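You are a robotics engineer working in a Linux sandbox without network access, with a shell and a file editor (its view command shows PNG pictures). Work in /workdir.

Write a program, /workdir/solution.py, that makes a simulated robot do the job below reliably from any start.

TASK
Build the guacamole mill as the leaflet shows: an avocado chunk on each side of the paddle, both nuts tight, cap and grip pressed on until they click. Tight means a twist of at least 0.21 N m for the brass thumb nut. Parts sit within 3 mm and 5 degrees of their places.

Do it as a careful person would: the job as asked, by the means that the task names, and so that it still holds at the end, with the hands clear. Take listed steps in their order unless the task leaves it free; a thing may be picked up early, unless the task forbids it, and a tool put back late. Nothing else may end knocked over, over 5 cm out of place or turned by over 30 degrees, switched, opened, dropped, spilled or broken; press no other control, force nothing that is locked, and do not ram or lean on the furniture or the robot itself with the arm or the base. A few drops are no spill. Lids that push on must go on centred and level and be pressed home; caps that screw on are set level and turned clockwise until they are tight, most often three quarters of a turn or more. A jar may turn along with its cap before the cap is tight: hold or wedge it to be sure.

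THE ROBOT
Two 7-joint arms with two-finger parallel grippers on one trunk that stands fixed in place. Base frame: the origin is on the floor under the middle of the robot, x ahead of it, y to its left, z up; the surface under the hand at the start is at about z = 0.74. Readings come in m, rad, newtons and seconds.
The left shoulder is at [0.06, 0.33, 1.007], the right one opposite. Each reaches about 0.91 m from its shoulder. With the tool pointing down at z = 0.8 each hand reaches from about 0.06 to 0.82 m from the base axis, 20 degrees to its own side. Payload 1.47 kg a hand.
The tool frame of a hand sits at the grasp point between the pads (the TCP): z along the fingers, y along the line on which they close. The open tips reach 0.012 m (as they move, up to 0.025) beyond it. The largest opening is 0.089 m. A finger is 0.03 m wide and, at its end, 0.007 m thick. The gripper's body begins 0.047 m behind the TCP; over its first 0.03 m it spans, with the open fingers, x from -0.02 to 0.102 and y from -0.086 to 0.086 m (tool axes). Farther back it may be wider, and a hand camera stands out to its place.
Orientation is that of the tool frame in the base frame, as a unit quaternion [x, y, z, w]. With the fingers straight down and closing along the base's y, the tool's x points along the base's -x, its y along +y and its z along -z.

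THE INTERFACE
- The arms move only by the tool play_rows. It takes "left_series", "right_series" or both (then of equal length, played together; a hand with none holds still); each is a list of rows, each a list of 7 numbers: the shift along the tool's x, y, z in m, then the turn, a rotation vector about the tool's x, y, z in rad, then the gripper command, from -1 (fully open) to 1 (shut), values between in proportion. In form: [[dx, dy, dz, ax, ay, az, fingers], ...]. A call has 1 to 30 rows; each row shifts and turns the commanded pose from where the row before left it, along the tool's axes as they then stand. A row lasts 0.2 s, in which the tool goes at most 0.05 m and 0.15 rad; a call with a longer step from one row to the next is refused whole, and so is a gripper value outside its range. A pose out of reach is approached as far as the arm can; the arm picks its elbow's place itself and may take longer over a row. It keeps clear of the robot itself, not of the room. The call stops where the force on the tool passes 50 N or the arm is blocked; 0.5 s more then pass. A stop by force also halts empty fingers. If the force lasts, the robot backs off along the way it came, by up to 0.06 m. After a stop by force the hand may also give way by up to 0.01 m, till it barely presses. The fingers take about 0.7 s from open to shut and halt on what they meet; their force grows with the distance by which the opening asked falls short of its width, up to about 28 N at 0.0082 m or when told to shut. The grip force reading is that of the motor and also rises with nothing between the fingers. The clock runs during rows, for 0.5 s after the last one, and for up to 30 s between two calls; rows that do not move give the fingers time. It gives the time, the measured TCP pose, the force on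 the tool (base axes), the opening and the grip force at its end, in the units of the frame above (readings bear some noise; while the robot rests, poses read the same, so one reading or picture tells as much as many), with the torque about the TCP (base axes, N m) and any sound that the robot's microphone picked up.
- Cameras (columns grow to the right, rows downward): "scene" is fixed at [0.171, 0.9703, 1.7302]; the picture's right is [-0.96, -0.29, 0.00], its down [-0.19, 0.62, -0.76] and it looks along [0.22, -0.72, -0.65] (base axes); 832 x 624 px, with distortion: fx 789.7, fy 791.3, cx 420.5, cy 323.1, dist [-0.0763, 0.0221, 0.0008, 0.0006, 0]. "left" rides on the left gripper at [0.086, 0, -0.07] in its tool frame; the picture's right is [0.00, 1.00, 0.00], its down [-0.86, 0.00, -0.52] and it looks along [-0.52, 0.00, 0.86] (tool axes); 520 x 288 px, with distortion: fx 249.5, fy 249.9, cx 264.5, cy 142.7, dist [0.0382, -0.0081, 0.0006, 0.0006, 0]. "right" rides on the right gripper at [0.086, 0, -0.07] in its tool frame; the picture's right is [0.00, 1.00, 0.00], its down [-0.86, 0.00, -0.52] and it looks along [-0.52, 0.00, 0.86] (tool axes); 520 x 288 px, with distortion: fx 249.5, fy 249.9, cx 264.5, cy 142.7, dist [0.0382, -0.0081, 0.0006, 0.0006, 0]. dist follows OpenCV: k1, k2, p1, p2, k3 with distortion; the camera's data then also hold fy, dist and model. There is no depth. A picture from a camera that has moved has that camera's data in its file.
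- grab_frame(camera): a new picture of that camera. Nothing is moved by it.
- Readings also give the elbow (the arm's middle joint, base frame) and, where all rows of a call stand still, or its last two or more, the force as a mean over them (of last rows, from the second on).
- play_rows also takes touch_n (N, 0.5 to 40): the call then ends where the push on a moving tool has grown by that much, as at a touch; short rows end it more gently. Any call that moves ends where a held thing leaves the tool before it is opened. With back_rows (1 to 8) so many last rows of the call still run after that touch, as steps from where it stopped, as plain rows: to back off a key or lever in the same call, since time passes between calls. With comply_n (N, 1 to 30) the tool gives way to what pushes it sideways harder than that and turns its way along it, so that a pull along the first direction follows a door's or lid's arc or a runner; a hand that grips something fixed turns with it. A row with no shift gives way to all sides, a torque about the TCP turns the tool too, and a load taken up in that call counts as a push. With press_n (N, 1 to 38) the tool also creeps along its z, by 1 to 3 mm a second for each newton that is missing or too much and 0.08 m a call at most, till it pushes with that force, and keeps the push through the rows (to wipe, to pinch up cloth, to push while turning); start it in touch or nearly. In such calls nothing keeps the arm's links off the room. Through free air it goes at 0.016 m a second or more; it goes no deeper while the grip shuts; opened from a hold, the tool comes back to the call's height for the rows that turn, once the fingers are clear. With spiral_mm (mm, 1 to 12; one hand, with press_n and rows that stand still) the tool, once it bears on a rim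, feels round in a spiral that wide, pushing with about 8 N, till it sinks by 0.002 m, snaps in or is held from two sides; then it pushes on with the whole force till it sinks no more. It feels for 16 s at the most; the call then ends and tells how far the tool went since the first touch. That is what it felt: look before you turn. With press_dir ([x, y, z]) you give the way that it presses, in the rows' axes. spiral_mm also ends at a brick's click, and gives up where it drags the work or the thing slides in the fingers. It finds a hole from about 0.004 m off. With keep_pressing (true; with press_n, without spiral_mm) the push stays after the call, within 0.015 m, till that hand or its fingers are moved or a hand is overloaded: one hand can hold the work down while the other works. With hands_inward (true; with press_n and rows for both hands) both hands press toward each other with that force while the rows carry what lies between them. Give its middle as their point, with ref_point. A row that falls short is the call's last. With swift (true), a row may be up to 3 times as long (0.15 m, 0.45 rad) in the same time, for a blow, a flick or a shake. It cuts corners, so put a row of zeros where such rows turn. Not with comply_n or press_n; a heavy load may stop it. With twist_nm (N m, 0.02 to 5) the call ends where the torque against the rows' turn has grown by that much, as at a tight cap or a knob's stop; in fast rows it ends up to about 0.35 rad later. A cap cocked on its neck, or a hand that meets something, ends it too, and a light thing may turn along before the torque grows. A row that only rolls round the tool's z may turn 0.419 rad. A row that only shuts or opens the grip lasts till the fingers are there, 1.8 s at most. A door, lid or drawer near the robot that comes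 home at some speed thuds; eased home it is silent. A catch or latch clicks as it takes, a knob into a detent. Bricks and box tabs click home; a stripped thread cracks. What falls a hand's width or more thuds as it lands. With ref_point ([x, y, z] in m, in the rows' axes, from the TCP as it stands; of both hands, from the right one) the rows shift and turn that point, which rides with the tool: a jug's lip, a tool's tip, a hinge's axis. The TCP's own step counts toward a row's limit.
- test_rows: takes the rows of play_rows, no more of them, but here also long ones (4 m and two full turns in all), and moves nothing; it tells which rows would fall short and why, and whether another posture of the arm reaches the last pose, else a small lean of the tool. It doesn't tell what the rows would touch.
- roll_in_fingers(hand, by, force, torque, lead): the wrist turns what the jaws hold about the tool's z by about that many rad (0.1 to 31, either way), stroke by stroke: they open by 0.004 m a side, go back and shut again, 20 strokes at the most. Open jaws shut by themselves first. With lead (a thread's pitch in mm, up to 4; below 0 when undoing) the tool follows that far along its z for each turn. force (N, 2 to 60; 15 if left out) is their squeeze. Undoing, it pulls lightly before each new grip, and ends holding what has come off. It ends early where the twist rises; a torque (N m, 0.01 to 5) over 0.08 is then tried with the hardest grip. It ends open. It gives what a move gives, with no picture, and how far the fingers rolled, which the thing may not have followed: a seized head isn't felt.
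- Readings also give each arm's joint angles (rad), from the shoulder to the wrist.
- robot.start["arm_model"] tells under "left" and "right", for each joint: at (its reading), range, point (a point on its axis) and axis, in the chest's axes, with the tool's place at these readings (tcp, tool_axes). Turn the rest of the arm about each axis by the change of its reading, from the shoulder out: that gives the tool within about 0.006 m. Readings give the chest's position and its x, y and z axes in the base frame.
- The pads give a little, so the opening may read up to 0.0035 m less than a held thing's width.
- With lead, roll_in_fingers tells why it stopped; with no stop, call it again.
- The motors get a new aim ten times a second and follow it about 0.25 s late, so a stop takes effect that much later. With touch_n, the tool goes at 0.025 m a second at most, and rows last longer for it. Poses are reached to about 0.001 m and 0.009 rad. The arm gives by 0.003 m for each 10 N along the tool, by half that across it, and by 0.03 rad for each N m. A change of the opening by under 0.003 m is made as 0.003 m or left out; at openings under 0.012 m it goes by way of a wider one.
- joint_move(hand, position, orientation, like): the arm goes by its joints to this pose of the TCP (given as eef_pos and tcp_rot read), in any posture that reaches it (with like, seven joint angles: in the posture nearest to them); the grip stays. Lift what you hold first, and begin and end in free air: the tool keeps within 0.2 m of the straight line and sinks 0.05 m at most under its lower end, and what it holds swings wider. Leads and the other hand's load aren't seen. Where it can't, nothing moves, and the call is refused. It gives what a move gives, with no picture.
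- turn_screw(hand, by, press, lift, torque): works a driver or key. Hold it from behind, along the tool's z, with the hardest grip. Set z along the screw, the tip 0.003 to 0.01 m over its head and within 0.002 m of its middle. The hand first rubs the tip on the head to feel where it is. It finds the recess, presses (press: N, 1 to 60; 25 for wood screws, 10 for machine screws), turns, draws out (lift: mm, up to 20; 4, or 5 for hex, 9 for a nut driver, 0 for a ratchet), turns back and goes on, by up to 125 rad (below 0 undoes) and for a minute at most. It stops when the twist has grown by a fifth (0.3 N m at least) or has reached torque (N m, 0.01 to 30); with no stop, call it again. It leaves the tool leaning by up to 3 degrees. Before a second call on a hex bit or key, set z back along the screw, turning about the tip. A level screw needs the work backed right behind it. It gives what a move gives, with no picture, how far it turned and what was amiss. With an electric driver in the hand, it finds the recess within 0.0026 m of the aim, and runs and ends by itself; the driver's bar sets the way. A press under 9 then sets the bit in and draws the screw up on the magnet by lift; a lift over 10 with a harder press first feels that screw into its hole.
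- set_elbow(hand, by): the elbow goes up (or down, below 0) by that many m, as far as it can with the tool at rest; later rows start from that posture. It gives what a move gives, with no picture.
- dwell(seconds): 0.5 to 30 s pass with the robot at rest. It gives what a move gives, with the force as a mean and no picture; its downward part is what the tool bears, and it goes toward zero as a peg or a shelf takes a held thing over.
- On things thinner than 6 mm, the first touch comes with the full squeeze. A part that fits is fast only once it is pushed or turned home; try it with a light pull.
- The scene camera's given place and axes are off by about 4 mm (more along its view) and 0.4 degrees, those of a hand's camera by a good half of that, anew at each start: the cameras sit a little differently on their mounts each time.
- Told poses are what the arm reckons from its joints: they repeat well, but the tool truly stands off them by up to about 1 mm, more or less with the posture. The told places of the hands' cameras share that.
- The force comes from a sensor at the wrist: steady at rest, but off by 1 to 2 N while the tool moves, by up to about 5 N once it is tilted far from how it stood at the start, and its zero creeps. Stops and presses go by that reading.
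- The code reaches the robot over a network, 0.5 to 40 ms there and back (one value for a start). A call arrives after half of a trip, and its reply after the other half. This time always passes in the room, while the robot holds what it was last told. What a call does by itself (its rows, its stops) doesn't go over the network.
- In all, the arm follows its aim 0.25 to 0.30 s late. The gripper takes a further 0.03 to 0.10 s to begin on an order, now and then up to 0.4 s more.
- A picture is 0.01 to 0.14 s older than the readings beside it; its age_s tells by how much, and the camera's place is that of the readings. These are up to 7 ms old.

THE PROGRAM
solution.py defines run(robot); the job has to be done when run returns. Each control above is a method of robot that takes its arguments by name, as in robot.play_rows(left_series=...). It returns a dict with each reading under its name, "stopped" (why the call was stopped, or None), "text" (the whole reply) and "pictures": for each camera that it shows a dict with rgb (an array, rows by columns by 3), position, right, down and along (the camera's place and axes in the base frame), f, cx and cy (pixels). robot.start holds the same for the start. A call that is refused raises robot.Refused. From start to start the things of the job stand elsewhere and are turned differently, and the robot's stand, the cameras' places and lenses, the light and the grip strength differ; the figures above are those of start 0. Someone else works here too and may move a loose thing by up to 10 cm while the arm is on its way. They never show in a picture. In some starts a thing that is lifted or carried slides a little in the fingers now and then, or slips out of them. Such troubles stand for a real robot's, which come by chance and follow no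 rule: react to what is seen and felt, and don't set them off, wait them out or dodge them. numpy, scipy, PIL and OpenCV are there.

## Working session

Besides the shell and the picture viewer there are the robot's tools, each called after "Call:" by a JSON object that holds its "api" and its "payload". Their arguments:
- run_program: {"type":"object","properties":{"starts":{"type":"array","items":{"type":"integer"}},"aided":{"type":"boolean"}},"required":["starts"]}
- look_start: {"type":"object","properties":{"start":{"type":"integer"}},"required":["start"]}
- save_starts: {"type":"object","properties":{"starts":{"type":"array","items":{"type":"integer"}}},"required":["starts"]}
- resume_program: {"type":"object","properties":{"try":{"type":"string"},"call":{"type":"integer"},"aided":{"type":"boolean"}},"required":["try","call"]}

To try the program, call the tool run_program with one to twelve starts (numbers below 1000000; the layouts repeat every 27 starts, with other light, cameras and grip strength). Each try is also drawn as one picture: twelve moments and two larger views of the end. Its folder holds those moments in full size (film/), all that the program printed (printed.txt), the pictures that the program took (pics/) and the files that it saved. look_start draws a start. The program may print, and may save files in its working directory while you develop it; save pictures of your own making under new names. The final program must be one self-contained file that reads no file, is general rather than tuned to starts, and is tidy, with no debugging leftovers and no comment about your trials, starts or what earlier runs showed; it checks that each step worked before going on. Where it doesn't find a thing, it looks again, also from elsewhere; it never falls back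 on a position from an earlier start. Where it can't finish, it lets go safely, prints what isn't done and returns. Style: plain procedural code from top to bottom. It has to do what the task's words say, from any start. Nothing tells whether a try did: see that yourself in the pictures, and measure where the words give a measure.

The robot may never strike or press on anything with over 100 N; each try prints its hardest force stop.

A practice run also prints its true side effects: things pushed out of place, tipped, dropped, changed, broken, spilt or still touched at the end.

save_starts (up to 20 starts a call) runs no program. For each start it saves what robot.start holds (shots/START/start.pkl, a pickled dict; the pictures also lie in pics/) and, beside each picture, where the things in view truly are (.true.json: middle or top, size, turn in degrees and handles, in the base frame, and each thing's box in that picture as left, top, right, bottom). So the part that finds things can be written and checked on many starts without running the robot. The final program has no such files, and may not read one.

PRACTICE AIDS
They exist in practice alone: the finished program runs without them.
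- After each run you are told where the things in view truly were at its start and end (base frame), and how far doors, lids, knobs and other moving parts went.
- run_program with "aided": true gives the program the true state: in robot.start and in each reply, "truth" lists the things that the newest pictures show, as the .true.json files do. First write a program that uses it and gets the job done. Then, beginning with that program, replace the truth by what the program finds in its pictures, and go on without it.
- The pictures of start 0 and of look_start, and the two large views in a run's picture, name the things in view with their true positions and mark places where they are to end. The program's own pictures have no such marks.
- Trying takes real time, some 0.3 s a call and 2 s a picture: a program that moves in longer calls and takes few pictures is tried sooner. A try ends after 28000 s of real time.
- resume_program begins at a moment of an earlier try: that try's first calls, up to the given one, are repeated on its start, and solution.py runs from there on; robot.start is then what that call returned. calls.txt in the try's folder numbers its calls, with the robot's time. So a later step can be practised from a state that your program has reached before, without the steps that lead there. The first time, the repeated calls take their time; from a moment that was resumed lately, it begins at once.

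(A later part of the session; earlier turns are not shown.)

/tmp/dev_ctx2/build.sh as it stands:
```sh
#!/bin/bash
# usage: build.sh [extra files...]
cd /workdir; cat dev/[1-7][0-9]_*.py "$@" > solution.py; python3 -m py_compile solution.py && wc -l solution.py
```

```bash
cd /workdir; cat dev/70_steps.py
```

```text
# ---------------------------------------------------------------- taking a part

def close_look(part):
    """Looks from above at where a loose part was; returns it as it lies now and the picture, or None."""
    kind, spot = part['kind'], middle_of(part)
    size = np.ptp(KINDS[kind]['body'], axis=0).max()
    view = view_of(spot, 0.18 + size / 2, heading=0 if size > 0.2 else None)
    notice([view], afresh=kind)
    seen = [other for other in loose(kind) if other['score'] > SURE and np.linalg.norm(middle_of(other) - spot) < 0.025]
    log('close look', kind, [(round(p['score'], 2), middle_of(p), round(lean_of(p['pose']))) for p in loose(kind)])
    return {'part': max(seen, key=lambda other: other['score']), 'view': view} if seen else None


def find(kind, choice=0):
    """Finds a loose part of a kind, if need be by looking over the whole bench again; returns it and a picture."""
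    for shift in (None, (0, 0), (0.06, 0.07), (-0.04, -0.08)):
        if shift:
            notice(survey(shift), afresh=kind)
        for _ in range(3):
            known = sorted([part for part in loose(kind) if part['score'] > SURE], key=lambda part: lean_of(part['pose']))
            found = known and close_look(known[choice % len(known)])
            if found:
                return found['part'], found['view']
    raise Setback(f'no {kind} is to be seen')


def hover_over(part, plan, views):
    """Brings the open hand over a part and looks whether it is still there; returns its pose for the grip."""
    hand, grip, kind = plan['hand'], plan['grip'], part['kind']
    travel(hand, shifted(plan['stand'] @ grip['pose'], Z * HOVER))
    set_opening(hand, plan['opening'])
    if part['placed']:
        return plan['stand']
    view = look(hand)
    guesses = [part['pose']]
    if CRADLED[0] in KINDS[kind]['rests']:
        guesses = [shifted(part['pose'], Z * (level - part['pose'][2, 3])) for _, level in KINDS[kind]['rests']]
    pose = max((settle(kind, guess, [view, *views], 2, (6, 3, 2)) for guess in guesses), key=lambda fitted: fitted[1])[0]
    share = fit(kind, pose, [view], (1, 1, 1), (0.3, 0.3, 1), reaches=(4, 3))[1]
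    log('hover', kind, round(share, 2), pose[:3, 3] - part['pose'][:3, 3], round(lean_of(pose)))
    if share < 0.3:
        raise Setback(f'the {kind} is no longer where it was')
    spin = swing(plan['stand'][:3, 2], pose[:3, 2] * np.sign(pose[:3, 2] @ plan['stand'][:3, 2]))
    stand = pose @ inverse(part['pose']) @ plan['stand']
    part['pose'] = pose
    return frame(stand[:3, 3], spin @ plan['stand'][:3, :3]) if KINDS[kind]['turns'] > 2 else stand


def held_pose():
    return tool_pose(STATE['held']['hand']) @ STATE['held']['pose']


def tool_for(pose):
    """The tool's pose at which the held part has a pose."""
    return pose @ inverse(STATE['held']['pose'])


def check_hold(resting_still=False):
    """Finds in a picture how the held part sits in the fingers, where it may have slid or swung."""
    held = STATE['held']
    view, kind = look(held['hand']), held['part']['kind']
    tool = view['tool']
    pads = apply(tool, Z * (tip_reach(held['width']) - 0.007))
    axes = np.c_[unit(np.cross(tool[:3, 1], Z)), tool[:3, 1], unit(np.cross(np.cross(tool[:3, 1], Z), tool[:3, 1]))]
    roll = 4 if kind in ('bowl', 'hopper') else 0.4
    doubts = [((1.2, 0.3, 0.3), (roll, 0.5, 0.4), (5, 3, 2))] if resting_still else [
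        ((0.3, 0.2, 0.6), (roll, 1, 0.4), (5, 3, 2)), ((1, 0.3, 4), (roll, 5, 0.6), (16, 10, 6, 3, 2))]
    fits = [fit(kind, tool @ held['pose'], [view], shift, tip, axes, pads, reaches) for shift, tip, reaches in doubts]
    for pose, share in fits:
        change = inverse(tool @ held['pose']) @ pose
        log('in hand', round(share, 2), (tool @ held['pose'])[:3, :3] @ change[:3, 3] @ axes, np.degrees(turn_of(pose @ inverse(tool @ held['pose'])) @ axes))
    pose, share = fits[-1] if fits[-1][1] > fits[0][1] + 0.08 else fits[0]
    held['pose'] = inverse(tool) @ pose
    return share


def seize(part, plan, views=()):
    """Goes down on a part and closes the fingers on it."""
    hand, grip, kind = plan['hand'], plan['grip'], part['kind']
    stand = hover_over(part, plan, views)
    goal, STATE['grip'] = stand @ grip['pose'], grip
    go(hand, shifted(goal, Z * min(0.045, STATE['aim'][hand][2, 3] - goal[2, 3])), stride=0.01)
    stopped = move(hand, shifted(goal, Z * 0.02), stride=0.004, touch_n=4) or move(hand, goal, stride=0.003, touch_n=4)
    if stopped and tool_pose(hand)[2, 3] > goal[2, 3] + 2 * MM:
        raise Setback(f'the fingers met something on their way to the {kind}')
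    set_opening(hand, grip['width'] - SOFT_SQUEEZE if kind == 'chunk' else 0)
    width = float(reading(hand, 'width'))
    if abs(width - grip['width']) > 4.5 * MM or width < 0.7 * MM:
        set_opening(hand, plan['opening'])
        raise Setback(f'the fingers did not close on the {kind} as they should')
    miss = inverse(tool_pose(hand)) @ goal
    origin = {'pose': stand, 'short': 0, 'catches': [], 'rise': HOVER, **({'place': part['place']} if part['placed'] else {})}
    STATE['held'] = {'hand': hand, 'part': part, 'width': grip['width'], 'from': origin, 'seat': origin,
                     'pose': frame(miss[:3, 3] * [1, 0, 1], turn(turn_of(miss) * Y)) @ inverse(grip['pose'])}
    if CRADLED[0] in KINDS[kind]['rests'] and BOARD_TOP + 6 * MM < stand[2, 3] < BOARD_TOP + 12 * MM:
        STATE['cradles'][kind] = body_of(part)[KINDS[kind]['body'][:, 2] < 7 * MM]
    part['placed'] = False


def take(part, plan, views=()):
    """Seizes a part and lifts it."""
    seize(part, plan, views)
    check_hold(resting_still=True)
    lift(plan['hand'], 0.012, stride=0.004)
    lift(plan['hand'], HOVER - 0.012)


def is_held():
    """Whether the fingers still bear on what they took."""
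    hand, width = STATE['held']['hand'], STATE['held']['width']
    return reading(hand, 'width') > max(width - 6 * MM, 0.5 * MM) and reading(hand, 'gripper_force') > 0.4


def check_still_held():
    if not is_held():
        raise Setback(f"the {STATE['held']['part']['kind']} has left the fingers")


# ---------------------------------------------------------------- setting a part down

def carry_to(seats):
    """Carries the held part to over the handiest of some seats; returns the seat with the part's pose in it."""
    held = STATE['held']
    hand, kind = held['hand'], held['part']['kind']
    for _ in range(3):
        grip = {'pose': inverse(held['pose']), 'width': held['width']}
        _, seat, tool = best_seat(hand, kind, grip, seats, obstacles(held['part']))
        if seat is None:
            raise Setback(f'there is no room to set the {kind} down as it is held')
        goal = tool @ held['pose']
        travel(hand, shifted(tool, Z * seat['rise']))
        held['seat'] = {**seat, 'pose': goal}
        check_still_held()
        if check_hold() < 0.25:
            raise Setback(f'the {kind} does not sit in the fingers as it should')
        if np.linalg.norm(turn_of(grip['pose'] @ held['pose'])) < 0.06:
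            return held['seat']
    raise Setback(f'the {kind} keeps shifting in the fingers')


def height_over(seat):
    return held_pose()[2, 3] - seat['pose'][2, 3]


def sink(seat, end, touch):
    """Lowers the held part straight to a height over its seat, slowly where it may catch, and stops at a touch."""
    hand, height, rows = STATE['held']['hand'], height_over(seat), []
    down, goal = -STATE['aim'][hand][2, :3], shifted(STATE['aim'][hand], Z * (end - height))
    while height > end + 1e-4:
        near = any(-4 * MM < height - catch < 6 * MM for catch in [*seat['catches'], 0])
        step = min(1.3 * MM if near else 4 * MM, height - end)
        rows.append([*(down * step).tolist(), 0, 0, 0, STATE['fingers'][hand]])
        height -= step
    note_aim(hand, goal, play(hand, rows, touch_n=touch))


def bear_at(hand, goal):
    """Takes the tool to a pose close by; returns the mean force and torque on it there."""
    go(hand, goal, stride=0.0015)
    replies = [command('dwell', seconds=0.5) for _ in range(4)]
    return np.mean([[reply[f'{hand}_ft_force'], reply[f'{hand}_ft_torque']] for reply in replies], 0)


def feel_way(step):
    """Presses the held part lightly on what stops it, finds the spot from the torque and takes a step toward the way in."""
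    hand, kind = STATE['held']['hand'], STATE['held']['part']['kind']
    start, pose = STATE['aim'][hand], held_pose()
    force, torque = bear_at(hand, shifted(start, -Z * 0.005)) - bear_at(hand, shifted(start, Z * 0.0015))
    if force[2] > 3:
        lever = np.cross(force, torque) / (force @ force)
        spot = start[:3, 3] + lever + force * (pose[2, 3] - start[2, 3] - lever[2]) / force[2]
        holes = apply(pose, [[0, y, 0] for y in {'deck': (-ROD_Y, ROD_Y), 'bridge': (-ROD_Y, 0, ROD_Y)}.get(kind, (0,))])
        away = min(spot - holes, key=np.linalg.norm) * (-1 if kind in ('bowl', 'hopper', 'sieve', 'paddle') else 1)
        log('feel', force, torque, away)
        go(hand, shifted(STATE['aim'][hand], unit(away * [1, 1, 0]) * step))


def wiggle_down(depth):
    """Lowers the held part in small circles, past a ledge or a tight spot."""
    hand = STATE['held']['hand']
    ways = [[1.1 * MM * np.cos(row * np.pi / 4), 1.1 * MM * np.sin(row * np.pi / 4), -depth * row / 20] for row in range(20)]
    move(hand, *[shifted(STATE['aim'][hand], way) for way in [*ways, -Z * depth]], touch_n=12)


def slide_down(seat, end, enough):
    """Lowers the held part toward a height over its seat till it is low enough; feels its way where it catches."""
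    kind, before = STATE['held']['part']['kind'], np.inf
    for count in range(10):
        sink(seat, end, touch=2.5 if kind == 'chunk' else 4)
        height = height_over(seat)
        log('height', round(height, 4), held_pose()[:2, 3] - seat['pose'][:2, 3])
        check_still_held()
        if height < enough:
            return
        if height > before - MM:
            if not seat['catches']:
                break
            if count % 4 != 3 and any(abs(height - catch) < 3.5 * MM for catch in seat['catches']):
                feel_way(0.9 * MM)
            else:
                wiggle_down(min(height - end, 0.006))
        before = min(before, height)
    raise Setback(f'the {kind} does not go into its place')


def line_up(seat, height):
    """Lowers the held part to a height over its seat in short steps, and takes up what the arm strays from its aim."""
    hand = STATE['held']['hand']
    for rest in (0.004, 0.002, 0):
        go(hand, shifted(seat['pose'], Z * (height + rest)) @ inverse(held_pose()) @ STATE['aim'][hand], stride=0.002)
        log('line', held_pose()[:3, 3] - seat['pose'][:3, 3], np.degrees(turn_of(held_pose() @ inverse(seat['pose']))))


def lower_into(seat):
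    """Lowers the held part into its seat. The bridge goes onto the paddle's shaft first, and with it to the rods."""
    hand, kind = STATE['held']['hand'], STATE['held']['part']['kind']
    top = max([0.002, *seat['catches']])
    go(hand, *[tool_for(shifted(seat['pose'], Z * (top + height))) for height in (0.016, 0.01)], stride=0.004)
    if 'place' not in seat:
        return slide_down(seat, 0 if seat['short'] else -2.5 * MM, 2.5 * MM)
    line_up(seat, top + 3 * MM)
    if kind == 'bridge':
        slide_down(seat, 0.043, 0.045)
        line_up(seat, 0.037)
        slide_down(seat, 0.0315, 0.033)
        go(hand, shifted(STATE['aim'][hand], (placed('deck')[0]['pose'] - seat['pose'])[:3, 3] * [1, 1, 0]), stride=0.001)
    slide_down(seat, 0 if seat['short'] else 2 * MM if kind == 'grip' else -2.5 * MM, FREE_TRAVEL_ENDS.get(kind, 2) * MM)


def let_go(seat):
    """Opens the fingers a little and draws the hand straight up."""
    held = STATE['held']
    hand, part, pose = held['hand'], held['part'], held_pose()
    felt = is_held() and not seat['short']
    set_opening(hand, release_opening(held['width']))
    unscrewed = np.clip(height_over(seat), 0, THREAD_LENGTH) if part['kind'] == 'nut' and 'place' in seat else 0
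    part['pose'] = frame([*pose[:2, 3], seat['pose'][2, 3] - seat['short'] + unscrewed], seat['pose'][:3, :3])
    part.update(placed='place' in seat, place=seat.get('place'), score=1.0, hand=hand, felt=felt, home=False)
    STATE.update(held=None, grip=None)
    lift(hand, 0.02, stride=0.005)
    lift(hand, max(seat['rise'] - 0.02, 0.001), stride=0.02)


def set_aside(part):
    """Moves a loose part to a free spot where it is easy to take."""
    found = close_look(part)
    plan = found and plan_aside(found['part'])
    if not plan:
        raise Setback(f"there is no way to move the {part['kind']} aside")
    log('aside', part['kind'], plan['hand'], round(plan['cost'], 2), plan['opening'])
    take(found['part'], plan, [found['view']])
    seat = carry_to(plan['seats'])
    lower_into(seat)
    let_go(seat)


def draw_out():
    """Raises the held part out of the seat for which it was meant, with a wiggle where it binds."""
    hand, seat = STATE['held']['hand'], STATE['held']['seat']
    for _ in range(5):
        rest = seat['rise'] - height_over(seat)
        if rest < 2 * MM or not move(hand, shifted(STATE['aim'][hand], Z * rest), stride=0.004, touch_n=6):
            return
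        wiggle_down(-0.006)


def put_back():
    """Returns the held part to where it was taken."""
    held = STATE['held']
    hand, seat = held['hand'], held['from']
    draw_out()
    check_hold()
    STATE['cradles'].pop(held['part']['kind'], None)
    travel(hand, tool_for(shifted(seat['pose'], Z * HOVER)))
    go(hand, tool_for(shifted(seat['pose'], Z * 0.025)), stride=0.008)
    sink(seat, -MM, touch=4)
    let_go(seat)


# ---------------------------------------------------------------- making parts fast

def clicked():
    return 'snap' in STATE['heard'] or 'click' in STATE['heard']


def roll(hand, turns, pitch):
    """Turns the nut between the fingers; returns whether the twist has risen to that of a tight nut."""
    stopped = command('roll_in_fingers', hand=hand, by=float(turns * 2 * np.pi), force=20, torque=TIGHT, lead=pitch / MM)['stopped']
    STATE['aim'][hand] = tool_pose(hand)
    return 'twist' in (stopped or '')


def screw_down(seat):
    """Turns the held nut down its thread till it is tight; one that binds early is backed off and started anew."""
    hand, backed_off = STATE['held']['hand'], False
    for _ in range(8):
        turns = height_over(seat) / THREAD
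        tight = roll(hand, np.clip(turns + 0.3, 1.5, 4.9), THREAD if turns > 0.5 else 0.01 * THREAD)
        log('screwed', round(height_over(seat), 4))
        peek(hand)
        if tight and (height_over(seat) < 2.5 * MM or backed_off):
            return
        if tight:
            backed_off = True
            roll(hand, -1, -THREAD)
    raise Setback('the nut does not get tight')


def press_home():
    """Presses the held cap down till it clicks."""
    hand = STATE['held']['hand']
    for force in (13, 20, 30):
        if not clicked():
            stand_still(hand, 3, press_n=force, press_dir=(-tool_pose(hand)[2, :3]).tolist())
    if not clicked():
        raise Setback('the cap does not click')


def fasten(seat):
    """Screws down the held nut or presses on the held cap."""
    part = STATE['held']['part']
    if part['kind'] == 'nut':
        screw_down(seat)
    elif part['kind'] == 'cap':
        press_home()
    part['fast'] = part['kind'] in ('nut', 'cap')


def plan_squeeze():
    """The hand and the level tool pose with one finger under the crank's end and the other over the grip."""
    place, points = places('grip')[0], obstacles(*placed('crank'), *placed('grip'))
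    ways = [turn(Z * np.radians(heading)) @ place[:3, 0] for heading in (0, -10, 10, -20, 20, -30, 30, -40, 40)]
    goals = [frame(apply(place, [0, aside, 0.0115]) - way * (tip_reach(SQUEEZE_OPENING) - 0.007), np.c_[np.cross(up, way), up, way])
             for way in ways for aside in (0.005, 0.008) for up in (Z, -Z)]
    gaps = np.array([min(gap_to(points, goal @ frame(-Z * back), hand_boxes(SQUEEZE_OPENING)) for back in (0, 0.01, 0.02))
                     for goal in goals])
    plans = []
    for rank, hand in enumerate(HANDS):
        costs = judge(hand, [goal @ frame(-Z * 0.05) for goal in goals], [SQUEEZE_OPENING], obstacles(), 0.04)
        costs[(gaps < MM) | ~postures(hand, goals)[1]] = np.inf
        costs += np.arange(len(goals)) / 30 + rank
        plans.append((costs.min(), hand, goals[costs.argmin()]))
    cost, hand, goal = min(plans, key=lambda plan: plan[0])
    if not np.isfinite(cost):
        raise Setback('no hand gets round the end of the crank')
    return hand, goal


def squeeze_grip(part):
    """Presses the grip onto its pin between two fingers, since the crank would give way to a push from above."""
    hand, goal = plan_squeeze()
    travel(hand, goal @ frame(-Z * 0.05))
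    set_opening(hand, SQUEEZE_OPENING)
    go(hand, goal @ frame(-Z * 0.027), stride=0.008)
    go(hand, shifted(STATE['aim'][hand], Z * (goal[2, 3] - tool_pose(hand)[2, 3])))
    STATE['heard'] = ''
    if not move(hand, STATE['aim'][hand] @ frame(Z * 0.027), stride=0.003, touch_n=2.5):
        peek(hand)
        set_opening(hand, 0)
        stand_still(hand, 3)
        peek(hand)
        set_opening(hand, SQUEEZE_OPENING)
    go(hand, STATE['aim'][hand] @ frame(-Z * 0.05), stride=0.005)
    part['fast'] = clicked()
    if not part['fast']:
        raise Setback('the grip does not click')


# ---------------------------------------------------------------- looking at the mill

def measure(part, view):
    """Finds where a placed part sits; returns the share of its outline that shows.

    The plates go with the rods, so all that is built moves with them."""
    order = ['base', *PLACES]
    above = [other for other in STATE['parts'] if other['placed'] and other['kind'] in order[order.index(part['kind']) + 1:]
             and other['kind'] not in ('paddle', 'sieve')]
    view = {**view, 'hidden': [outline(view, corners(body_of(other)))[3] for other in above]}
    spin = 4 if KINDS[part['kind']]['turns'] < 3 else 0.01
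    pose, share = fit(part['kind'], part['pose'], [view], (3, 3, 0.2), (0.02, 0.02, spin), reaches=(8, 5, 3, 2))
    log('measure', part['kind'], round(share, 2), pose[:3, 3], pose[:3, 3] - part['pose'][:3, 3], round(np.degrees(heading_of(pose)), 1))
    if share > SEEN:
        change = pose @ inverse(part['pose'])
        for other in STATE['parts'] if part['kind'] in ('base', 'deck', 'bridge') else [part]:
            if other['placed'] and other['kind'] != 'leaflet':
                other['pose'] = change @ other['pose']
        part['seen by'] = view['hand']
    return share


def inspect(hand, kinds, heading=0):
    """Looks at the mill from above and measures its top plate and the placed parts of some kinds."""
    plate = (placed('bridge') or placed('deck') or placed('base'))[0]
    view = view_of(apply(plate['pose'], Z * 0.02), 0.22, heading, hand)
    kinds = {*kinds, *(['paddle'] if plate['kind'] == 'deck' else [])} - {plate['kind']}
    for part in [plate, *[part for kind in PLACES if kind in kinds for part in placed(kind)]]:
        part['score'] = measure(part, view)
```

```bash
cd /workdir; cat dev/75_job.py dev/dbg.py dev/build.sh dev/lg.sh dev/sub.py
```

```text
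# ---------------------------------------------------------------- the steps

def put_in(kind, choice):
    """Brings a loose part of a kind to its place, or first makes that possible."""
    part, view = find(kind, choice)
    plan = plan_pick(part, GRIPS[kind], free_seats(kind))
    if plan is None:
        return set_aside(in_the_way(part) or part)
    log('plan', plan['hand'], round(plan['cost'], 2), plan['opening'], 'tool lean %.0f' % (180 - lean_of(plan['stand'] @ plan['grip']['pose'])))
    guide = PLACES[kind][0]
    if placed(guide)[0].get('seen by') != plan['hand']:
        inspect(plan['hand'], [guide])
    take(part, plan, [view])
    install(carry_to(free_seats(kind)))


def install(seat):
    STATE['heard'] = ''
    lower_into(seat)
    fasten(seat)
    let_go(seat)


def put_right(part):
    """Takes hold of a part in the mill again: a nut or the cap to make it fast, another to set it down better."""
    kind = part['kind']
    seats = [seat for seat in free_seats(kind, part) if seat['place'] == part['place']]
    plan = plan_pick(part, GRIPS[kind], seats)
    part['mended'] = part.get('mended', 0) + 1
    if plan is None:
        raise Setback(f'there is no way to take hold of the {kind} again')
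    if kind in ('nut', 'cap'):
        seize(part, plan)
        STATE['heard'], STATE['held']['seat'] = '', seats[0]
        fasten(seats[0])
        let_go(seats[0])
    else:
        take(part, plan)
        install(carry_to(seats))


def is_astray(part):
    """Whether a part that nothing guides into its place sits too far off it."""
    place = places(part['kind'])[part['place']]
    turned = abs(wrap(heading_of(part['pose']) - heading_of(place), np.pi)) * (KINDS[part['kind']]['turns'] < 3)
    off = np.linalg.norm(part['pose'][:2, 3] - place[:2, 3])
    log('off', part['kind'], round(off, 4), round(np.degrees(turned), 1))
    return part['kind'] in ('bowl', 'chunk') and (off > 2.8 * MM or turned > np.radians(4.5))


def lies_elsewhere(part):
    """Looks over the bench for a part that does not show in its place."""
    kind, count = part['kind'], len(loose(part['kind']))
    forget(part)
    notice(survey(), afresh=kind)
    if sum(other['score'] > SURE for other in loose(kind)) > count:
        return True
    STATE['parts'] = [other for other in STATE['parts'] if other['placed'] or other['score'] > SURE] + [part]
    return False


def review(part):
    """Looks at a part that was let go in the mill, and does what it still needs."""
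    kind = part['kind']
    inspect(part['hand'], [kind])
    if part['score'] < SEEN and not (part['felt'] or part.get('fast')):
        inspect(part['hand'], [kind], heading=np.pi / 2)
        if part['score'] < SEEN and lies_elsewhere(part):
            return
    if kind == 'grip' and not part.get('fast'):
        squeeze_grip(part)
    elif kind in ('nut', 'cap') and not part.get('fast') or is_astray(part) and part.get('mended', 0) < 2:
        put_right(part)
    else:
        part['home'] = True


def advance(kind, choice):
    """Does the next thing that the step for a kind of part needs."""
    waiting = [part for part in placed(kind) if not part['home']]
    if waiting:
        review(waiting[0])
    elif kind == 'deck' and under_deck():
        set_aside(under_deck()[0])
    else:
        put_in(kind, choice)


def forget(part):
    STATE['parts'] = [other for other in STATE['parts'] if other is not part]


def recover():
    """After a setback: returns what a hand still holds, gives up what it has lost, and doubts the mill's place."""
    held = STATE['held']
    if STATE['grip']:
        STATE['grip']['cost'] += 1
    for part in STATE['parts']:
        part.pop('seen by', None)
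    if held and is_held():
        put_back()
    elif held:
        seat = held['seat']
        off = held_pose()[:3, 3] - seat['pose'][:3, 3]
        if 'place' in seat and np.linalg.norm(off[:2]) < 5 * MM and off[2] < max([0.012, *seat['catches']]):
            let_go(seat)
        else:
            forget(held['part'])
    STATE.update(held=None, grip=None)


def undone():
    """The kinds of parts that are not yet all home, in the leaflet's order."""
    if 'pop' in STATE['heard']:
        STATE['heard'] = ''
        for part in placed('cap'):
            part.update(fast=False, home=False)
    return [kind for kind in PLACES if sum(part['home'] for part in placed(kind)) < KINDS[kind]['count']]


def attempt(action, *arguments):
    """Does something; returns whether it went without a setback."""
    try:
        action(*arguments)
        return True
    except Setback as setback:
        print(f'Setback: {setback}.')
        log('SETBACK', setback)
        peek('right')
        peek('left')
        return False


def run(robot):
    get_ready(robot)
    tries, setbacks = collections.Counter(), collections.Counter()
    ready = attempt(take_stock)
    while ready and undone():
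        kind = undone()[0]
        tries[kind] += 1
        if tries[kind] > 20 or setbacks[kind] > 6:
            break
        log(checkpoint(kind))
        if STATE['held'] or not attempt(advance, kind, setbacks[kind]):
            setbacks[kind] += 1
            attempt(recover)
    if STATE['held']:
        attempt(recover)
    for hand in HANDS if ready else ():
        attempt(travel, hand, PARKED[hand])
    print(f"Not done: {', '.join(undone())}." if undone() else 'The mill is built.')


import pickle as _pk, time as _tm, base64 as _b64, zlib as _zl, traceback as _tb
np.set_printoptions(precision=4, suppress=True, linewidth=200, legacy='1.25') if np.__version__ >= '2' else np.set_printoptions(precision=4, suppress=True, linewidth=200)
_command = command
_LOG = {'n': 0}
def log(*a):
    with open('log.txt', 'a') as f: print('%6.1f' % STATE['readings']['time'], *a, file=f)
def checkpoint(name):
    if 'tag' not in _LOG:
        for p in STATE['parts']: log(p['kind'], '%.2f' % p['score'], middle_of(p), '%.0f' % lean_of(p['pose']))
    _LOG['tag'] = name
    d = {k: v for k, v in STATE.items() if k not in ('robot', 'readings')}
    d['readings'] = {k: v for k, v in STATE['readings'].items() if k not in ('pictures', 'truth', 'text')}
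    d['start'] = {k: STATE['robot'].start[k] for k in ('arm_model', 'chest position')}
    _pk.dump(d, open('ck%03d.pkl' % _LOG['n'], 'wb')); return '===== %s checkpoint %d real %d' % (name, _LOG['n'], _tm.time() % 100000)
def peek(hand):
    look(hand)
_get_ready, _take_stock = get_ready, take_stock
def get_ready(robot):
    restore(robot, *RESUME) if RESUME else _get_ready(robot)
def take_stock():
    if not RESUME: _take_stock()
def restore(robot, blob, n):
    d = _pk.loads(_zl.decompress(_b64.b64decode(blob)))
    robot.start.update(d.pop('start')); STATE.update({'heard': '', **d}, robot=robot); _LOG['n'] = n
def command(name, **k):
    h = k.get('hand') or k.get('camera') or ('left' if 'left_series' in k else 'right')
    _LOG['n'] += 1
    try:
        r = _command(name, **k)
    except Setback as e:
        log('#%d' % _LOG['n'], name, 'REFUSED', e); raise
    if name == 'grab_frame':
        _pk.dump({'pic': r['pictures'][h], 'hand': h, 'width': STATE['readings'].get(h + '_width'), 'mount': STATE['mount'].get(h), 'truth': r.get('truth'), 'tag': _LOG.get('tag'), 'parts': STATE.get('parts'), 'held': STATE.get('held'), 'bench': STATE.get('bench'), 'cradles': STATE.get('cradles')}, open('v%03d.pkl' % _LOG['n'], 'wb'))
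        log('#%d' % _LOG['n'], 'look', h)
    elif name != 'dwell':
        o = {a: b for a, b in k.items() if not a.endswith('series') and a not in ('press_dir', 'hand', 'position', 'orientation', 'like')}
        extra = {a: b for a, b in r.items() if not a.startswith(('left_', 'right_', 'chest', 'left j', 'right j')) and a not in ('time', 'text', 'stopped', 'pictures', 'truth')}
        log('#%d' % _LOG['n'], name[:4], h[0], o or '', np.array(r[h + '_eef_pos']), 'F', r[h + '_ft_force'], 'T', r[h + '_ft_torque'], 'w', r[h + '_width'], r[h + '_gripper_force'], (r['stopped'] or '').replace('the force on the tool changed by as much as was asked', 'TOUCH').split('; the commanded')[0][:200], extra or '')
    return r
#!/bin/bash
# usage: [CK=runs/x/ckNNN.pkl] build.sh [extra files...]   (no extras = final build)
cd /workdir; cat dev/[1-7][0-9]_*.py "$@" > solution.py
if [ $# -gt 0 ]; then python3 - <<P >> solution.py
import base64,zlib
ck="$CK"
print('\nRESUME =', (base64.b64encode(zlib.compress(open(ck,'rb').read())).decode(), int(ck[-7:-4])) if ck else None)
P
else python3 - <<'P'
import re
s=''.join(l for l in open('solution.py') if not re.match(r'\s*(log|peek)\(',l))
open('solution.py','w').write(re.sub(r'\n{4,}','\n\n\n',s))
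P
fi
python3 -m py_compile solution.py && wc -l solution.py; python3 -m pyflakes solution.py 2>/dev/null
#!/bin/bash
# compact log: lg.sh run [from-pattern]
sed -n "/${2:-=====}/,\$p" /workdir/runs/$1/log.txt | grep -v '#[0-9]* join' | grep -v '#.* play .  \[.*[0-9]  $' | sed 's/array(//g; s/stopped in row/row/; s/ (right hand)//; s/ (left hand)//; s/{.stopped.*//; s/  */ /g' | cut -c1-${W:-170}
def sub(f,a,b):
    s=open('/workdir/dev/'+f).read(); assert s.count(a)==1,(f,a,s.count(a)); open('/workdir/dev/'+f,'w').write(s.replace(a,b))
```

```bash
cd /workdir; cat dev/40_parts.py dev/50_seeing.py
```

```text
# ---------------------------------------------------------------- the parts

TABLE_TOP, BOARD_TOP = 0.74, 0.752
ROD_Y, ROD_TOP = 0.092, 0.199
# The bench round the mill, in the axes of its base: the board's corners, the table's near edge and the wall.
BOARD_LOW, BOARD_HIGH = np.array([-0.225, -0.43]), np.array([0.105, 0.43])
TABLE_EDGE, WALL = -0.254, -0.575


def corners(points):
    flat = np.ptp(points[:, 2]) == 0
    return points[ConvexHull(points[:, :2] if flat else points).vertices]


def edge(colour, points, inward=False, within=None):
    """An outline to be seen in pictures: a colour ends at a convex piece, or inward at a hole, within a rim."""
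    return {'colour': colour, 'points': corners(points), 'inward': inward, 'within': within}


def describe(colour, solids, edges=None, body=None, holes=(), turns=24, flips=False, rests=(), count=1):
    """A kind of part, with its origin under its middle and its z up as it sits in the mill.

    Its main colour shows on some convex solids, less some holes. It looks the same in so many turns about z.
    Rests are the leans in degrees and the levels at which it may be found, besides upright on board or table."""
    body = np.vstack(solids) if body is None else np.vstack(body)
    return {'colour': colour, 'solids': [corners(solid) for solid in solids], 'body': body, 'turns': turns,
            'edges': edges or [edge(colour, solid) for solid in solids], 'holes': holes, 'flips': flips,
            'rests': (*rests, (0, BOARD_TOP), (0, TABLE_TOP)), 'count': count, 'height': body[:, 2].max(),
            'middle': (np.vstack(solids).min(0) + np.vstack(solids).max(0)) / 2}


def top_face(points):
    return points[points[:, 2] == points[:, 2].max()]


def spacer(colour, length):
    tube = lathe((10, 0), (10, length))
    return describe(colour, [tube], [edge(colour, tube), edge('dark', lathe((4.6, length)))],
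                    flips=True, rests=LYING, count=2)


LYING, TIPPED, CRADLED = [(90, BOARD_TOP), (90, TABLE_TOP)], [(11, TABLE_TOP)], [(0, BOARD_TOP + 9 * MM)]
BASE, RODS = slab(150, 230, 0, 22, corner=3, spacing=9), [lathe((4, 22), (4, 199), y=y) for y in (-92, 92)]
LEAFLET = apply(frame(axes=turn(Y * 0.63)), slab(2, 420, 0, 325, spacing=12))
BOWL = lathe((30, 0), (30, 4), (37, 7), (48, 14), (55, 22), (60, 35), (62.5, 56))
DECK, DECK_HOLE = slab(144, 224, 0, 12, corner=12), lathe((55, 0), (55, 12))
HOPPER, HOPPER_RIM = lathe((53.5, 0), (53.5, 18), (61, 18), (61, 21), (55, 21), (64, 66)), lathe((61.5, 66))
SIEVE, SIEVE_HUB = lathe((50, 0), (50, 3), (0.1, 3)), lathe((11, 3), (11, 19))
BLADES = [slab(3, 94, 0.5, 27.5), lathe((11, 16), (11, 28))]
SHAFT = [lathe((5, 28), (5, 106)), lathe((4, 106), (4, 118)), lathe((2.4, 118), (2.4, 128))]
CHUNK = MM * np.array([[share * np.cos(a) - 14.5, y, share * np.sin(a)] for y in np.linspace(-21, 21, 8)
                       for share in (0, 15, 29 * np.sqrt(1 - ((y - 7) / 50) ** 2)) for a in np.linspace(0, 1.57, 9)])
BRIDGE = slab(30, 220, 0, 14, corner=8, spacing=3)
CRANK, CRANK_PIN = slab(24, 88, 0, 12, corner=8, y=-31, spacing=3), lathe((4, 12), (4, 32), y=-62)
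NUT = lathe((14.7, 0), (14.7, 14))
KINDS = {
    'base': describe('red', [BASE], [edge('red', slab(150, 230, 1.5, 20, 3)), edge('brass', lathe((40, 24.4))),
                                     *[edge('steel', rod) for rod in RODS]], [BASE, *RODS], turns=2),
    'leaflet': describe('paper', [LEAFLET], turns=1),
    'bowl': describe('blue', [BOWL], body=[BOWL, BOWL * [0.95, 0.95, 1]], rests=TIPPED),
    'deck': describe('red', [DECK], [edge('lit red', slab(144, 224, 10.4, 10.4, 12)), edge('lit red', top_face(DECK_HOLE), True),
                                     *[edge('lit red', lathe((4.7, 12), y=y), True) for y in (-92, 92)]],
                     [DECK[np.hypot(DECK[:, 0], DECK[:, 1]) > 55 * MM], DECK_HOLE], [DECK_HOLE],
                     turns=2, rests=CRADLED),
    'hopper': describe('grey', [lathe((65.5, 66))],
                       [edge('grey', lathe((64, 66))), edge('grey', HOPPER_RIM, True),
                        edge('grey', lathe((51, 3)), within=HOPPER_RIM), edge('grey', lathe((45, 3)), True, HOPPER_RIM)],
                       [HOPPER, lathe((45, 3), (51, 3), (51, 18), (61.5, 66))], [lathe((60, 66))], rests=TIPPED),
    'sieve': describe('grey', [SIEVE], [edge('grey', SIEVE), edge('brass', SIEVE_HUB), edge('dark', lathe((4.6, 19)))],
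                      [SIEVE, SIEVE_HUB], rests=TIPPED),
    'paddle': describe('green', BLADES, [*[edge('green', p) for p in BLADES], *[edge('steel', p) for p in SHAFT]],
                       BLADES + SHAFT, turns=2),
    'bridge': describe('red', [BRIDGE], [edge('lit red', slab(30, 220, 12.4, 12.4, 8)), edge('lit red', lathe((5.5, 14)), True),
                                         *[edge('lit red', lathe((4.7, 14), y=y), True) for y in (-92, 92)]],
                       turns=2, rests=CRADLED),
    'crank': describe('black', [CRANK], [edge('black', CRANK), edge('lit black', top_face(CRANK)),
                                         edge('dark', top_face(slab(6.5, 8.5, 0, 12))), edge('light', CRANK_PIN)],
                      [CRANK, CRANK_PIN], turns=1, rests=CRADLED),
    'long spacer': spacer('black', 75),
    'short spacer': spacer('green', 60),
    'chunk': describe('avocado', [CHUNK], [edge('yellow', CHUNK)], turns=1, count=2),
    'nut': describe('brass', [NUT], [edge('brass', NUT), edge('dark', lathe((4.2, 14)))], flips=True,
                    rests=[*LYING, (30, TABLE_TOP), (55, TABLE_TOP)], count=2),
    'grip': describe('green', [lathe((9.5, 0), (12, 8), (13, 18), (12.3, 27), (9, 33), (6, 35))], rests=LYING),
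    'cap': describe('brass', [lathe((9.4, 0), (9.4, 13), (5.5, 18))], rests=LYING),
}


def off_board(points):
    """How far some points lie beyond the board's edge; before the mill is found, all count as on the board."""
    if 'bench' not in STATE:
        return np.full(np.shape(points)[:-1], -1.0)
    local = apply(inverse(STATE['bench']), points)[..., :2]
    return np.maximum(BOARD_LOW - local, local - BOARD_HIGH).max(-1)


def ground(points):
    """Height of the board or the table under some points."""
    return np.where(off_board(points) < 0, BOARD_TOP, TABLE_TOP)


def middle_of(part):
    return apply(part['pose'], KINDS[part['kind']]['middle'])


def body_of(part):
    return apply(part['pose'], KINDS[part['kind']]['body'])



# ---------------------------------------------------------------- seeing the parts

def ramp(value, start, end):
    return np.clip((value - start) / (end - start), 0, 1)


def likeness(view, colour):
    """For each pixel, how much it looks like a colour, judged against the wood in the same picture."""
    if not view['maps']:
        logs = np.log(cv2.GaussianBlur(view['image'], (0, 0), 0.6) + 6)
        shades = np.stack([logs.mean(2), logs[..., 0] - logs[..., 1], logs[..., 1] - logs[..., 2]])
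        wood = (np.abs(shades[1] - 0.24) < 0.12) & (np.abs(shades[2] - 0.5) < 0.2) & (shades[0] > np.median(shades[0]))
        usual = np.median(shades[:, wood], 1) if wood.mean() > 0.03 else [np.percentile(shades[0], 80), 0.23, 0.47]
        light, red, yellow = shades - np.float32(usual)[:, None, None]
        ripe = ramp(yellow + red + 0.7 * light, -0.1, 0.1)
        view['maps'] = {
            'red': ramp(red - 0.6 * yellow, 0.06, 0.2) * ramp(red, -0.04, 0.05) * ramp(light, -1.9, -1.4),
            'green': ramp(red, -0.03, -0.12) * ramp(yellow - 2 * red, 0.15, 0.35) * (1 - ripe),
            'avocado': ramp(red, 0.04, -0.08) * ramp(yellow, 0.15, 0.4) * ripe,
            'brass': ramp(yellow, 0.17, 0.45) * ramp(red, -0.14, -0.04),
            'blue': ramp(yellow + red, -0.45, -0.85),
            'black': ramp(light + 2 * np.minimum(yellow + red, 0), -0.7, -1.15) * ramp(yellow + red, 0.22, 0.05)
            * ramp(yellow + red, -0.95, -0.7) * ramp(red, -0.36, -0.26),
            'grey': ramp(yellow + red, -0.1, -0.3) * ramp(yellow + red, -0.95, -0.7) * ramp(light, -0.9, -0.5),
            'paper': ramp(yellow + red, -0.1, -0.25) * ramp(light, -1.0, -0.6),
            'steel': ramp(yellow + red + 0.15 * light, 0.0, -0.25),
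            'yellow': ramp(yellow, 0.17, 0.5), 'light': ramp(light, -1.0, 0.3), 'dark': ramp(light, -0.7, -2.4)}
        view['maps']['lit red'] = view['maps']['red'] * ramp(light, -1.4, -0.3)
        view['maps']['lit black'] = view['maps']['black'] * ramp(light, -1.8, -0.7)
    return view['maps'][colour]


def outline(view, points):
    """Spots along the outline of a convex piece, their pixels and outward normals, and the outline itself."""
    pixels = project(view, points)
    ring = cv2.convexHull(pixels.astype(np.float32), returnPoints=False)[:, 0]
    edges = pixels[np.roll(ring, -1)] - pixels[ring]
    lengths = np.linalg.norm(edges, axis=1) + 1e-9
    ends = np.cumsum(lengths)
    marks = np.linspace(0, ends[-1], int(np.clip(ends[-1] / 3, 8, 200)), endpoint=False)
    edge = np.searchsorted(ends, marks, 'right')
    back = ((ends[edge] - marks) / lengths[edge])[:, None]
    spots = points[ring[edge]] * back + points[np.roll(ring, -1)[edge]] * (1 - back)
    normals = edges[edge, ::-1] * [1, -1] / lengths[edge, None]
    return spots, project(view, spots), normals, pixels[ring].astype(np.float32)


def depth_in(ring, pixels):
    """How far some pixels lie inside a convex outline."""
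    normals = (np.roll(ring, -1, 0) - ring)[:, ::-1] * [1, -1]
    normals /= np.linalg.norm(normals, axis=1)[:, None] + 1e-9
    return ((ring * normals).sum(1) - pixels @ normals.T).min(1)


def contours(view, kind, pose):
    """The visible stretches of a part's edges: (colour, spots, pixels, normals away from the colour) for each."""
    edges = KINDS[kind]['edges']
    lines = [outline(view, apply(pose, piece['points'])) for piece in edges]
    found = []
    for piece, (spots, pixels, normals, _) in zip(edges, lines):
        seen = visible(view, spots)
        for ring in view.get('hidden', ()):
            seen &= depth_in(ring, pixels) < -2
        if np.ptp(piece['points'][:, 2]) == 0:
            seen &= unit(view['eye'][:3, 3] - spots[0]) @ pose[:3, 2] > 0.3
        if piece['within'] is not None:
            seen &= depth_in(outline(view, apply(pose, piece['within']))[3], pixels) > 2
        for other, line in zip(edges, lines):
            if other is not piece and other['colour'] == piece['colour'] and np.ptp(other['points'][:, 2]) > 0:
                seen &= piece['inward'] | (depth_in(line[3], pixels) < -1)
        if seen.any():
            found.append((piece['colour'], spots[seen], pixels[seen], normals[seen] * (-1 if piece['inward'] else 1)))
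    return found


def nudged(pose, centre, axes, change):
    """A pose shifted and turned about a centre, along the given axes."""
    spin = turn(axes @ change[3:6])
    return frame(centre + spin @ (pose[:3, 3] - centre) + axes @ change[:3], spin @ pose[:3, :3])


def part_rows(view, kind, pose, reach):
    """The edge rows of a part, each with a last entry that is 0 on shiny steel and 1 on plain colours."""
    rows = [np.c_[edge_rows(view, *line, reach, likeness(view, colour)), np.full(len(line[0]), colour != 'steel')]
            for colour, *line in contours(view, kind, pose)]
    rows = np.vstack(rows or [np.zeros((0, 9))])
    rows[:, 7] = ramp(rows[:, 7], 0.05, 0.4)
    return rows


def fit(kind, pose, views, shift, tip, axes=np.eye(3), centre=None, reaches=(8, 4, 2)):
    """Lays a part's outline on the edges in some pictures, with the doubt about its place (mm) and turn (degrees).

    Returns the pose, and the share of its visible outline that lies on edges of its colour."""
    spread = np.r_[np.multiply(shift, MM), np.radians(tip), 0.4] + 1e-6
    centre = apply(pose, KINDS[kind]['middle']) if centre is None else centre
    change, share = np.zeros(7), 0.0
    for reach in reaches:
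        now = nudged(pose, centre, axes, change)
        rows = np.vstack([part_rows(view, kind, now, reach) for view in views])
        offsets, strength, plain = rows[:, 6:].T
        if plain.sum() < 8:
            return now, 0.0
        effect = np.c_[effect_on(rows, centre + axes @ change[:3], axes), np.ones(len(rows))]
        weights = strength * (0.3 + 0.7 * plain) * min(0.25, 30 / len(rows))
        step, misses = robust_step(effect, offsets - change[6], weights, spread, change, reach)
        change += step
        share = np.average(strength * (np.abs(misses) < 1.5), weights=plain)
    return nudged(pose, centre, axes, change), share


def calibrate(views, parts=()):
    """The camera's true mount on the tool, from where the open fingers and some level parts show in its pictures."""
    spread = np.r_[1.1 * MM, 1.1 * MM, 2.5 * MM, [0.0035] * 3, 0.3, np.tile([0.004, 0.004, 0.03, 0.4], len(parts))]
    error = np.zeros(len(spread))
    for reach in (14, 8, 4, 3, 3):
        effects, offsets, weights = [], [], []
        for view in views:
            view['eye'] = view['tool'] @ CAMERA_MOUNT @ frame(error[:3], turn(error[3:6]))
            found = [(finger_rows(view, reach), 6, None)]
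            for index, part in enumerate(parts if reach < 5 else ()):
                x, y, spin = error[7 + 4 * index:10 + 4 * index]
                pose = nudged(part['pose'], middle_of(part), np.eye(3), np.array([x, y, 0, 0, 0, spin]))
                found.append((part_rows(view, part['kind'], pose, reach), 10 + 4 * index, middle_of(part)))
            for rows, column, centre in found:
                effect = np.zeros((len(rows), len(error)))
                effect[:, :6], effect[:, column] = -effect_on(rows, view['eye'][:3, 3], view['eye'][:3, :3]), 1
                if centre is not None:
                    effect[:, column - 3:column] = effect_on(rows, centre, np.eye(3))[:, [0, 1, 5]]
                effects.append(effect)
                offsets.append(rows[:, 6] - error[column])
                weights.append((rows[:, 7] > 0.2) / len(views) if centre is None else 0.04 * rows[:, 7] * rows[:, 8])
        error += robust_step(np.vstack(effects), np.hstack(offsets), np.hstack(weights), spread, error, reach)[0]
    return CAMERA_MOUNT @ frame(error[:3], turn(error[3:6]))





def clear_pixels(view):
    """The pixels that look at the table top and not at a finger, the mill or the leaflet."""
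    if 'clear' not in view:
        height, width = view['image'].shape[:2]
        mask = np.zeros((height, width), np.uint8)
        mask[4:-4, 4:-4] = 1
        if 'bench' in STATE:
            spots = on_level(view, np.stack(np.meshgrid(np.arange(width), np.arange(height)), -1), TABLE_TOP)
            local = apply(inverse(STATE['bench']), spots)
            mask &= (local[..., 0] > TABLE_EDGE + 3 * MM) & (local[..., 1] > WALL + 10 * MM)
        for low, high in finger_boxes(view['opening']):
            box = np.stack(np.meshgrid(*np.transpose([low - 1.5 * MM, high + 1.5 * MM])), -1).reshape(-1, 3)
            cv2.fillConvexPoly(mask, cv2.convexHull(project(view, apply(view['tool'], box)).astype(np.int32)), 0)
        for part in STATE['parts']:
            if part['placed']:
                for solid in KINDS[part['kind']]['solids'] if part['kind'] == 'base' else [KINDS[part['kind']]['body']]:
                    cv2.fillConvexPoly(mask, cv2.convexHull(np.int32(project(view, apply(part['pose'], solid)))), 0)
        view['clear'] = mask.astype(np.float32)
    return view['clear']


def silhouette(kind, to_pixels, size):
    """A part's main colour as a mask, and a band beside it."""
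    shape = np.zeros(size, np.uint8)
    for value, pieces in ((1, KINDS[kind]['solids']), (0, KINDS[kind]['holes'])):
        for piece in pieces:
            cv2.fillConvexPoly(shape, cv2.convexHull(np.int32(to_pixels(piece) * 16)), value, shift=4)
    return shape, cv2.dilate(shape, np.ones((13, 13))) - cv2.dilate(shape, np.ones((3, 3)))


def cover(kind, pose, views):
    """How well a part's shape covers a patch of its colour and no more, from 0 to 1."""
    scores, weights = [0.0], [0.1]
    for view in views:
        points = apply(pose, np.vstack(KINDS[kind]['solids']))
        pixels = project(view, points)
        low, high = np.int32(np.maximum([pixels.min(0) - 8, pixels.max(0) + 9], 0))
        window = np.s_[low[1]:high[1], low[0]:high[0]]
        clear, like = clear_pixels(view)[window], likeness(view, KINDS[kind]['colour'])[window]
        if clear.any():
            inside, beside = silhouette(kind, lambda piece: project(view, apply(pose, piece)) - low, clear.shape) * clear
            scores.append((like * inside).sum() / (inside.sum() + 1) - 1.5 * (like * beside).sum() / (beside.sum() + 1))
            weights.append(sample(clear_pixels(view), pixels[None]).mean() ** 2)
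    return np.average(scores, weights=weights)


def resting(kind, middle, heading, lean, level):
    """The pose of a part with its middle over a spot and its lowest point on a level."""
    axes = turn(Z * heading) @ turn(Y * np.radians(lean))
    pose = frame(middle - axes @ KINDS[kind]['middle'], axes)
    return shifted(pose, Z * (level - apply(pose, KINDS[kind]['body'])[:, 2].min()))


def is_tipped(pose):
    return 4 < lean_of(pose) < 80


def can_rest(kind, pose):
    """Whether a part could stay so: on the board, on the table, or tipped over the board's edge."""
    points = apply(pose, KINDS[kind]['body'])
    beyond, height = off_board(points), points[:, 2] - BOARD_TOP
    if height.min() > -4 * MM:
        return off_board(apply(pose, KINDS[kind]['middle'])) < 5 * MM
    return beyond[height < -3 * MM].min() > -5 * MM and (not is_tipped(pose) or np.hypot(beyond, height).min() < 6 * MM)


def mosaic(views, colour, z):
    """A colour's likeness on a level plane, as the mean over some pictures, and the spots of its cells."""
    spots = np.stack(np.meshgrid(np.arange(0.12, 0.92, 0.002), np.arange(-0.76, 0.6, 0.002), [z]), -1)[:, :, 0]
    total, weight = 0, 1e-3
    for view in views:
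        pixels = project(view, spots)
        clear = sample(clear_pixels(view), pixels)
        total, weight = total + clear * sample(likeness(view, colour), pixels), weight + clear
    return np.float32(total / weight), spots


def seeds(kind, views, lean):
    """The spots and headings at which the shape of a kind of part, seen from above, matches its colour."""
    poses = [resting(kind, np.zeros(3), heading, lean, BOARD_TOP - 4 * MM)
             for heading in np.arange(0, np.pi, np.pi / 12 if lean or KINDS[kind]['turns'] < 3 else np.pi)]
    like, spots = mosaic(views, KINDS[kind]['colour'], apply(poses[0], KINDS[kind]['middle'])[2])
    half = int(np.ptp(np.vstack(KINDS[kind]['solids']), axis=0).max() / 0.003) + 8
    matches = []
    for pose in poses:
        inside, beside = silhouette(kind, lambda piece: apply(pose, piece)[:, :2] / 0.002 + half, (2 * half + 1,) * 2)
        kernel = np.float32(inside / inside.sum() - 0.8 * beside / beside.sum())
        matches.append(cv2.filter2D(like, -1, kernel, borderType=cv2.BORDER_CONSTANT))
    best = cv2.GaussianBlur(np.max(matches, 0), (0, 0), 1)
    peaks = np.argwhere((best == cv2.dilate(best, np.ones((13, 13)))) & (best > max(0.15, 0.35 * best.max())))
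    return [(spots[row, column], np.argmax([match[row, column] for match in matches]) * np.pi / 12)
            for row, column in sorted(peaks, key=lambda peak: -best[tuple(peak)])[:8]]


def settle(kind, pose, views, shift=8, reaches=(8, 4, 2)):
    """Fits a part that rests on the bench; returns its pose and how well it shows."""
    axes = turn(Z * np.arctan2(pose[1, 2], pose[0, 2]))
    points = apply(pose, KINDS[kind]['body'])
    if is_tipped(pose):
        pose, share = fit(kind, pose, views, (shift, shift, 0.3), (3, 10, 15), axes, points[points[:, 2].argmin()], reaches)
    elif lean_of(pose) > 45:
        pose, share = fit(kind, pose, views, (shift, shift, 0.4), (0.1, 1, 15), axes, None, reaches)
    else:
        pose, share = fit(kind, pose, views, (shift, shift, 0.3), (0.1, 0.1, 10), axes, None, reaches)
    return pose, (share + cover(kind, pose, views)) / 2 - 0.04 * is_tipped(pose)


def sightings(kind, views):
    """Where a kind of part seems to be in some pictures, as new parts."""
    found = []
    for lying in {lean == 90 for lean, _ in KINDS[kind]['rests']}:
        for spot, angle in seeds(kind, views, 90 * lying):
            for lean, level in [rest for rest in KINDS[kind]['rests'] if (rest[0] == 90) == lying]:
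                count = 8 if lean else 1 if KINDS[kind]['turns'] > 2 else 4
                poses = [resting(kind, spot, angle + 2 * np.pi * k / count, lean, level) for k in range(count)]
                scores = [cover(kind, pose, views) if can_rest(kind, pose) else 0 for pose in poses]
                for index in np.argsort(scores)[-2:]:
                    if scores[index] > 0.05:
                        pose, score = settle(kind, poses[index], views)
                        if score > 0.4 and can_rest(kind, pose):
                            found.append({'kind': kind, 'pose': pose, 'score': score, 'placed': False})
    return found


def overlap(part, other):
    apart = np.linalg.norm(middle_of(other) - middle_of(part))
    return apart < 0.017 or apart < 0.15 and min(np.linalg.norm(body_of(one) - middle_of(two), axis=1).min()
                                                 for one, two in ((part, other), (other, part))) < 0.008


def sort_out(found, known):
    """Of some sightings, the best set in which none overlaps another or a known part and no kind is too many."""
    found = sorted([part for part in found if not any(overlap(part, other) for other in known)], key=lambda part: -part['score'])
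    kinds, clash = [part['kind'] for part in found], functools.cache(lambda a, b: overlap(found[a], found[b]))

    def greedy(order):
        taken = []
        for index in order:
            room = KINDS[kinds[index]]['count'] - sum(other['kind'] == kinds[index] for other in known)
            if sum(kinds[other] == kinds[index] for other in taken) < room and not any(clash(index, other) for other in taken):
                taken.append(index)
        return taken

    best = greedy(range(len(found)))
    for first in sorted(kinds.index(kind) for kind in set(kinds)):
        best = max(best, greedy([first, *best, *range(len(found))]), key=lambda taken: sum(found[k]['score'] - 0.3 for k in taken))
    return [found[index] for index in best]
```

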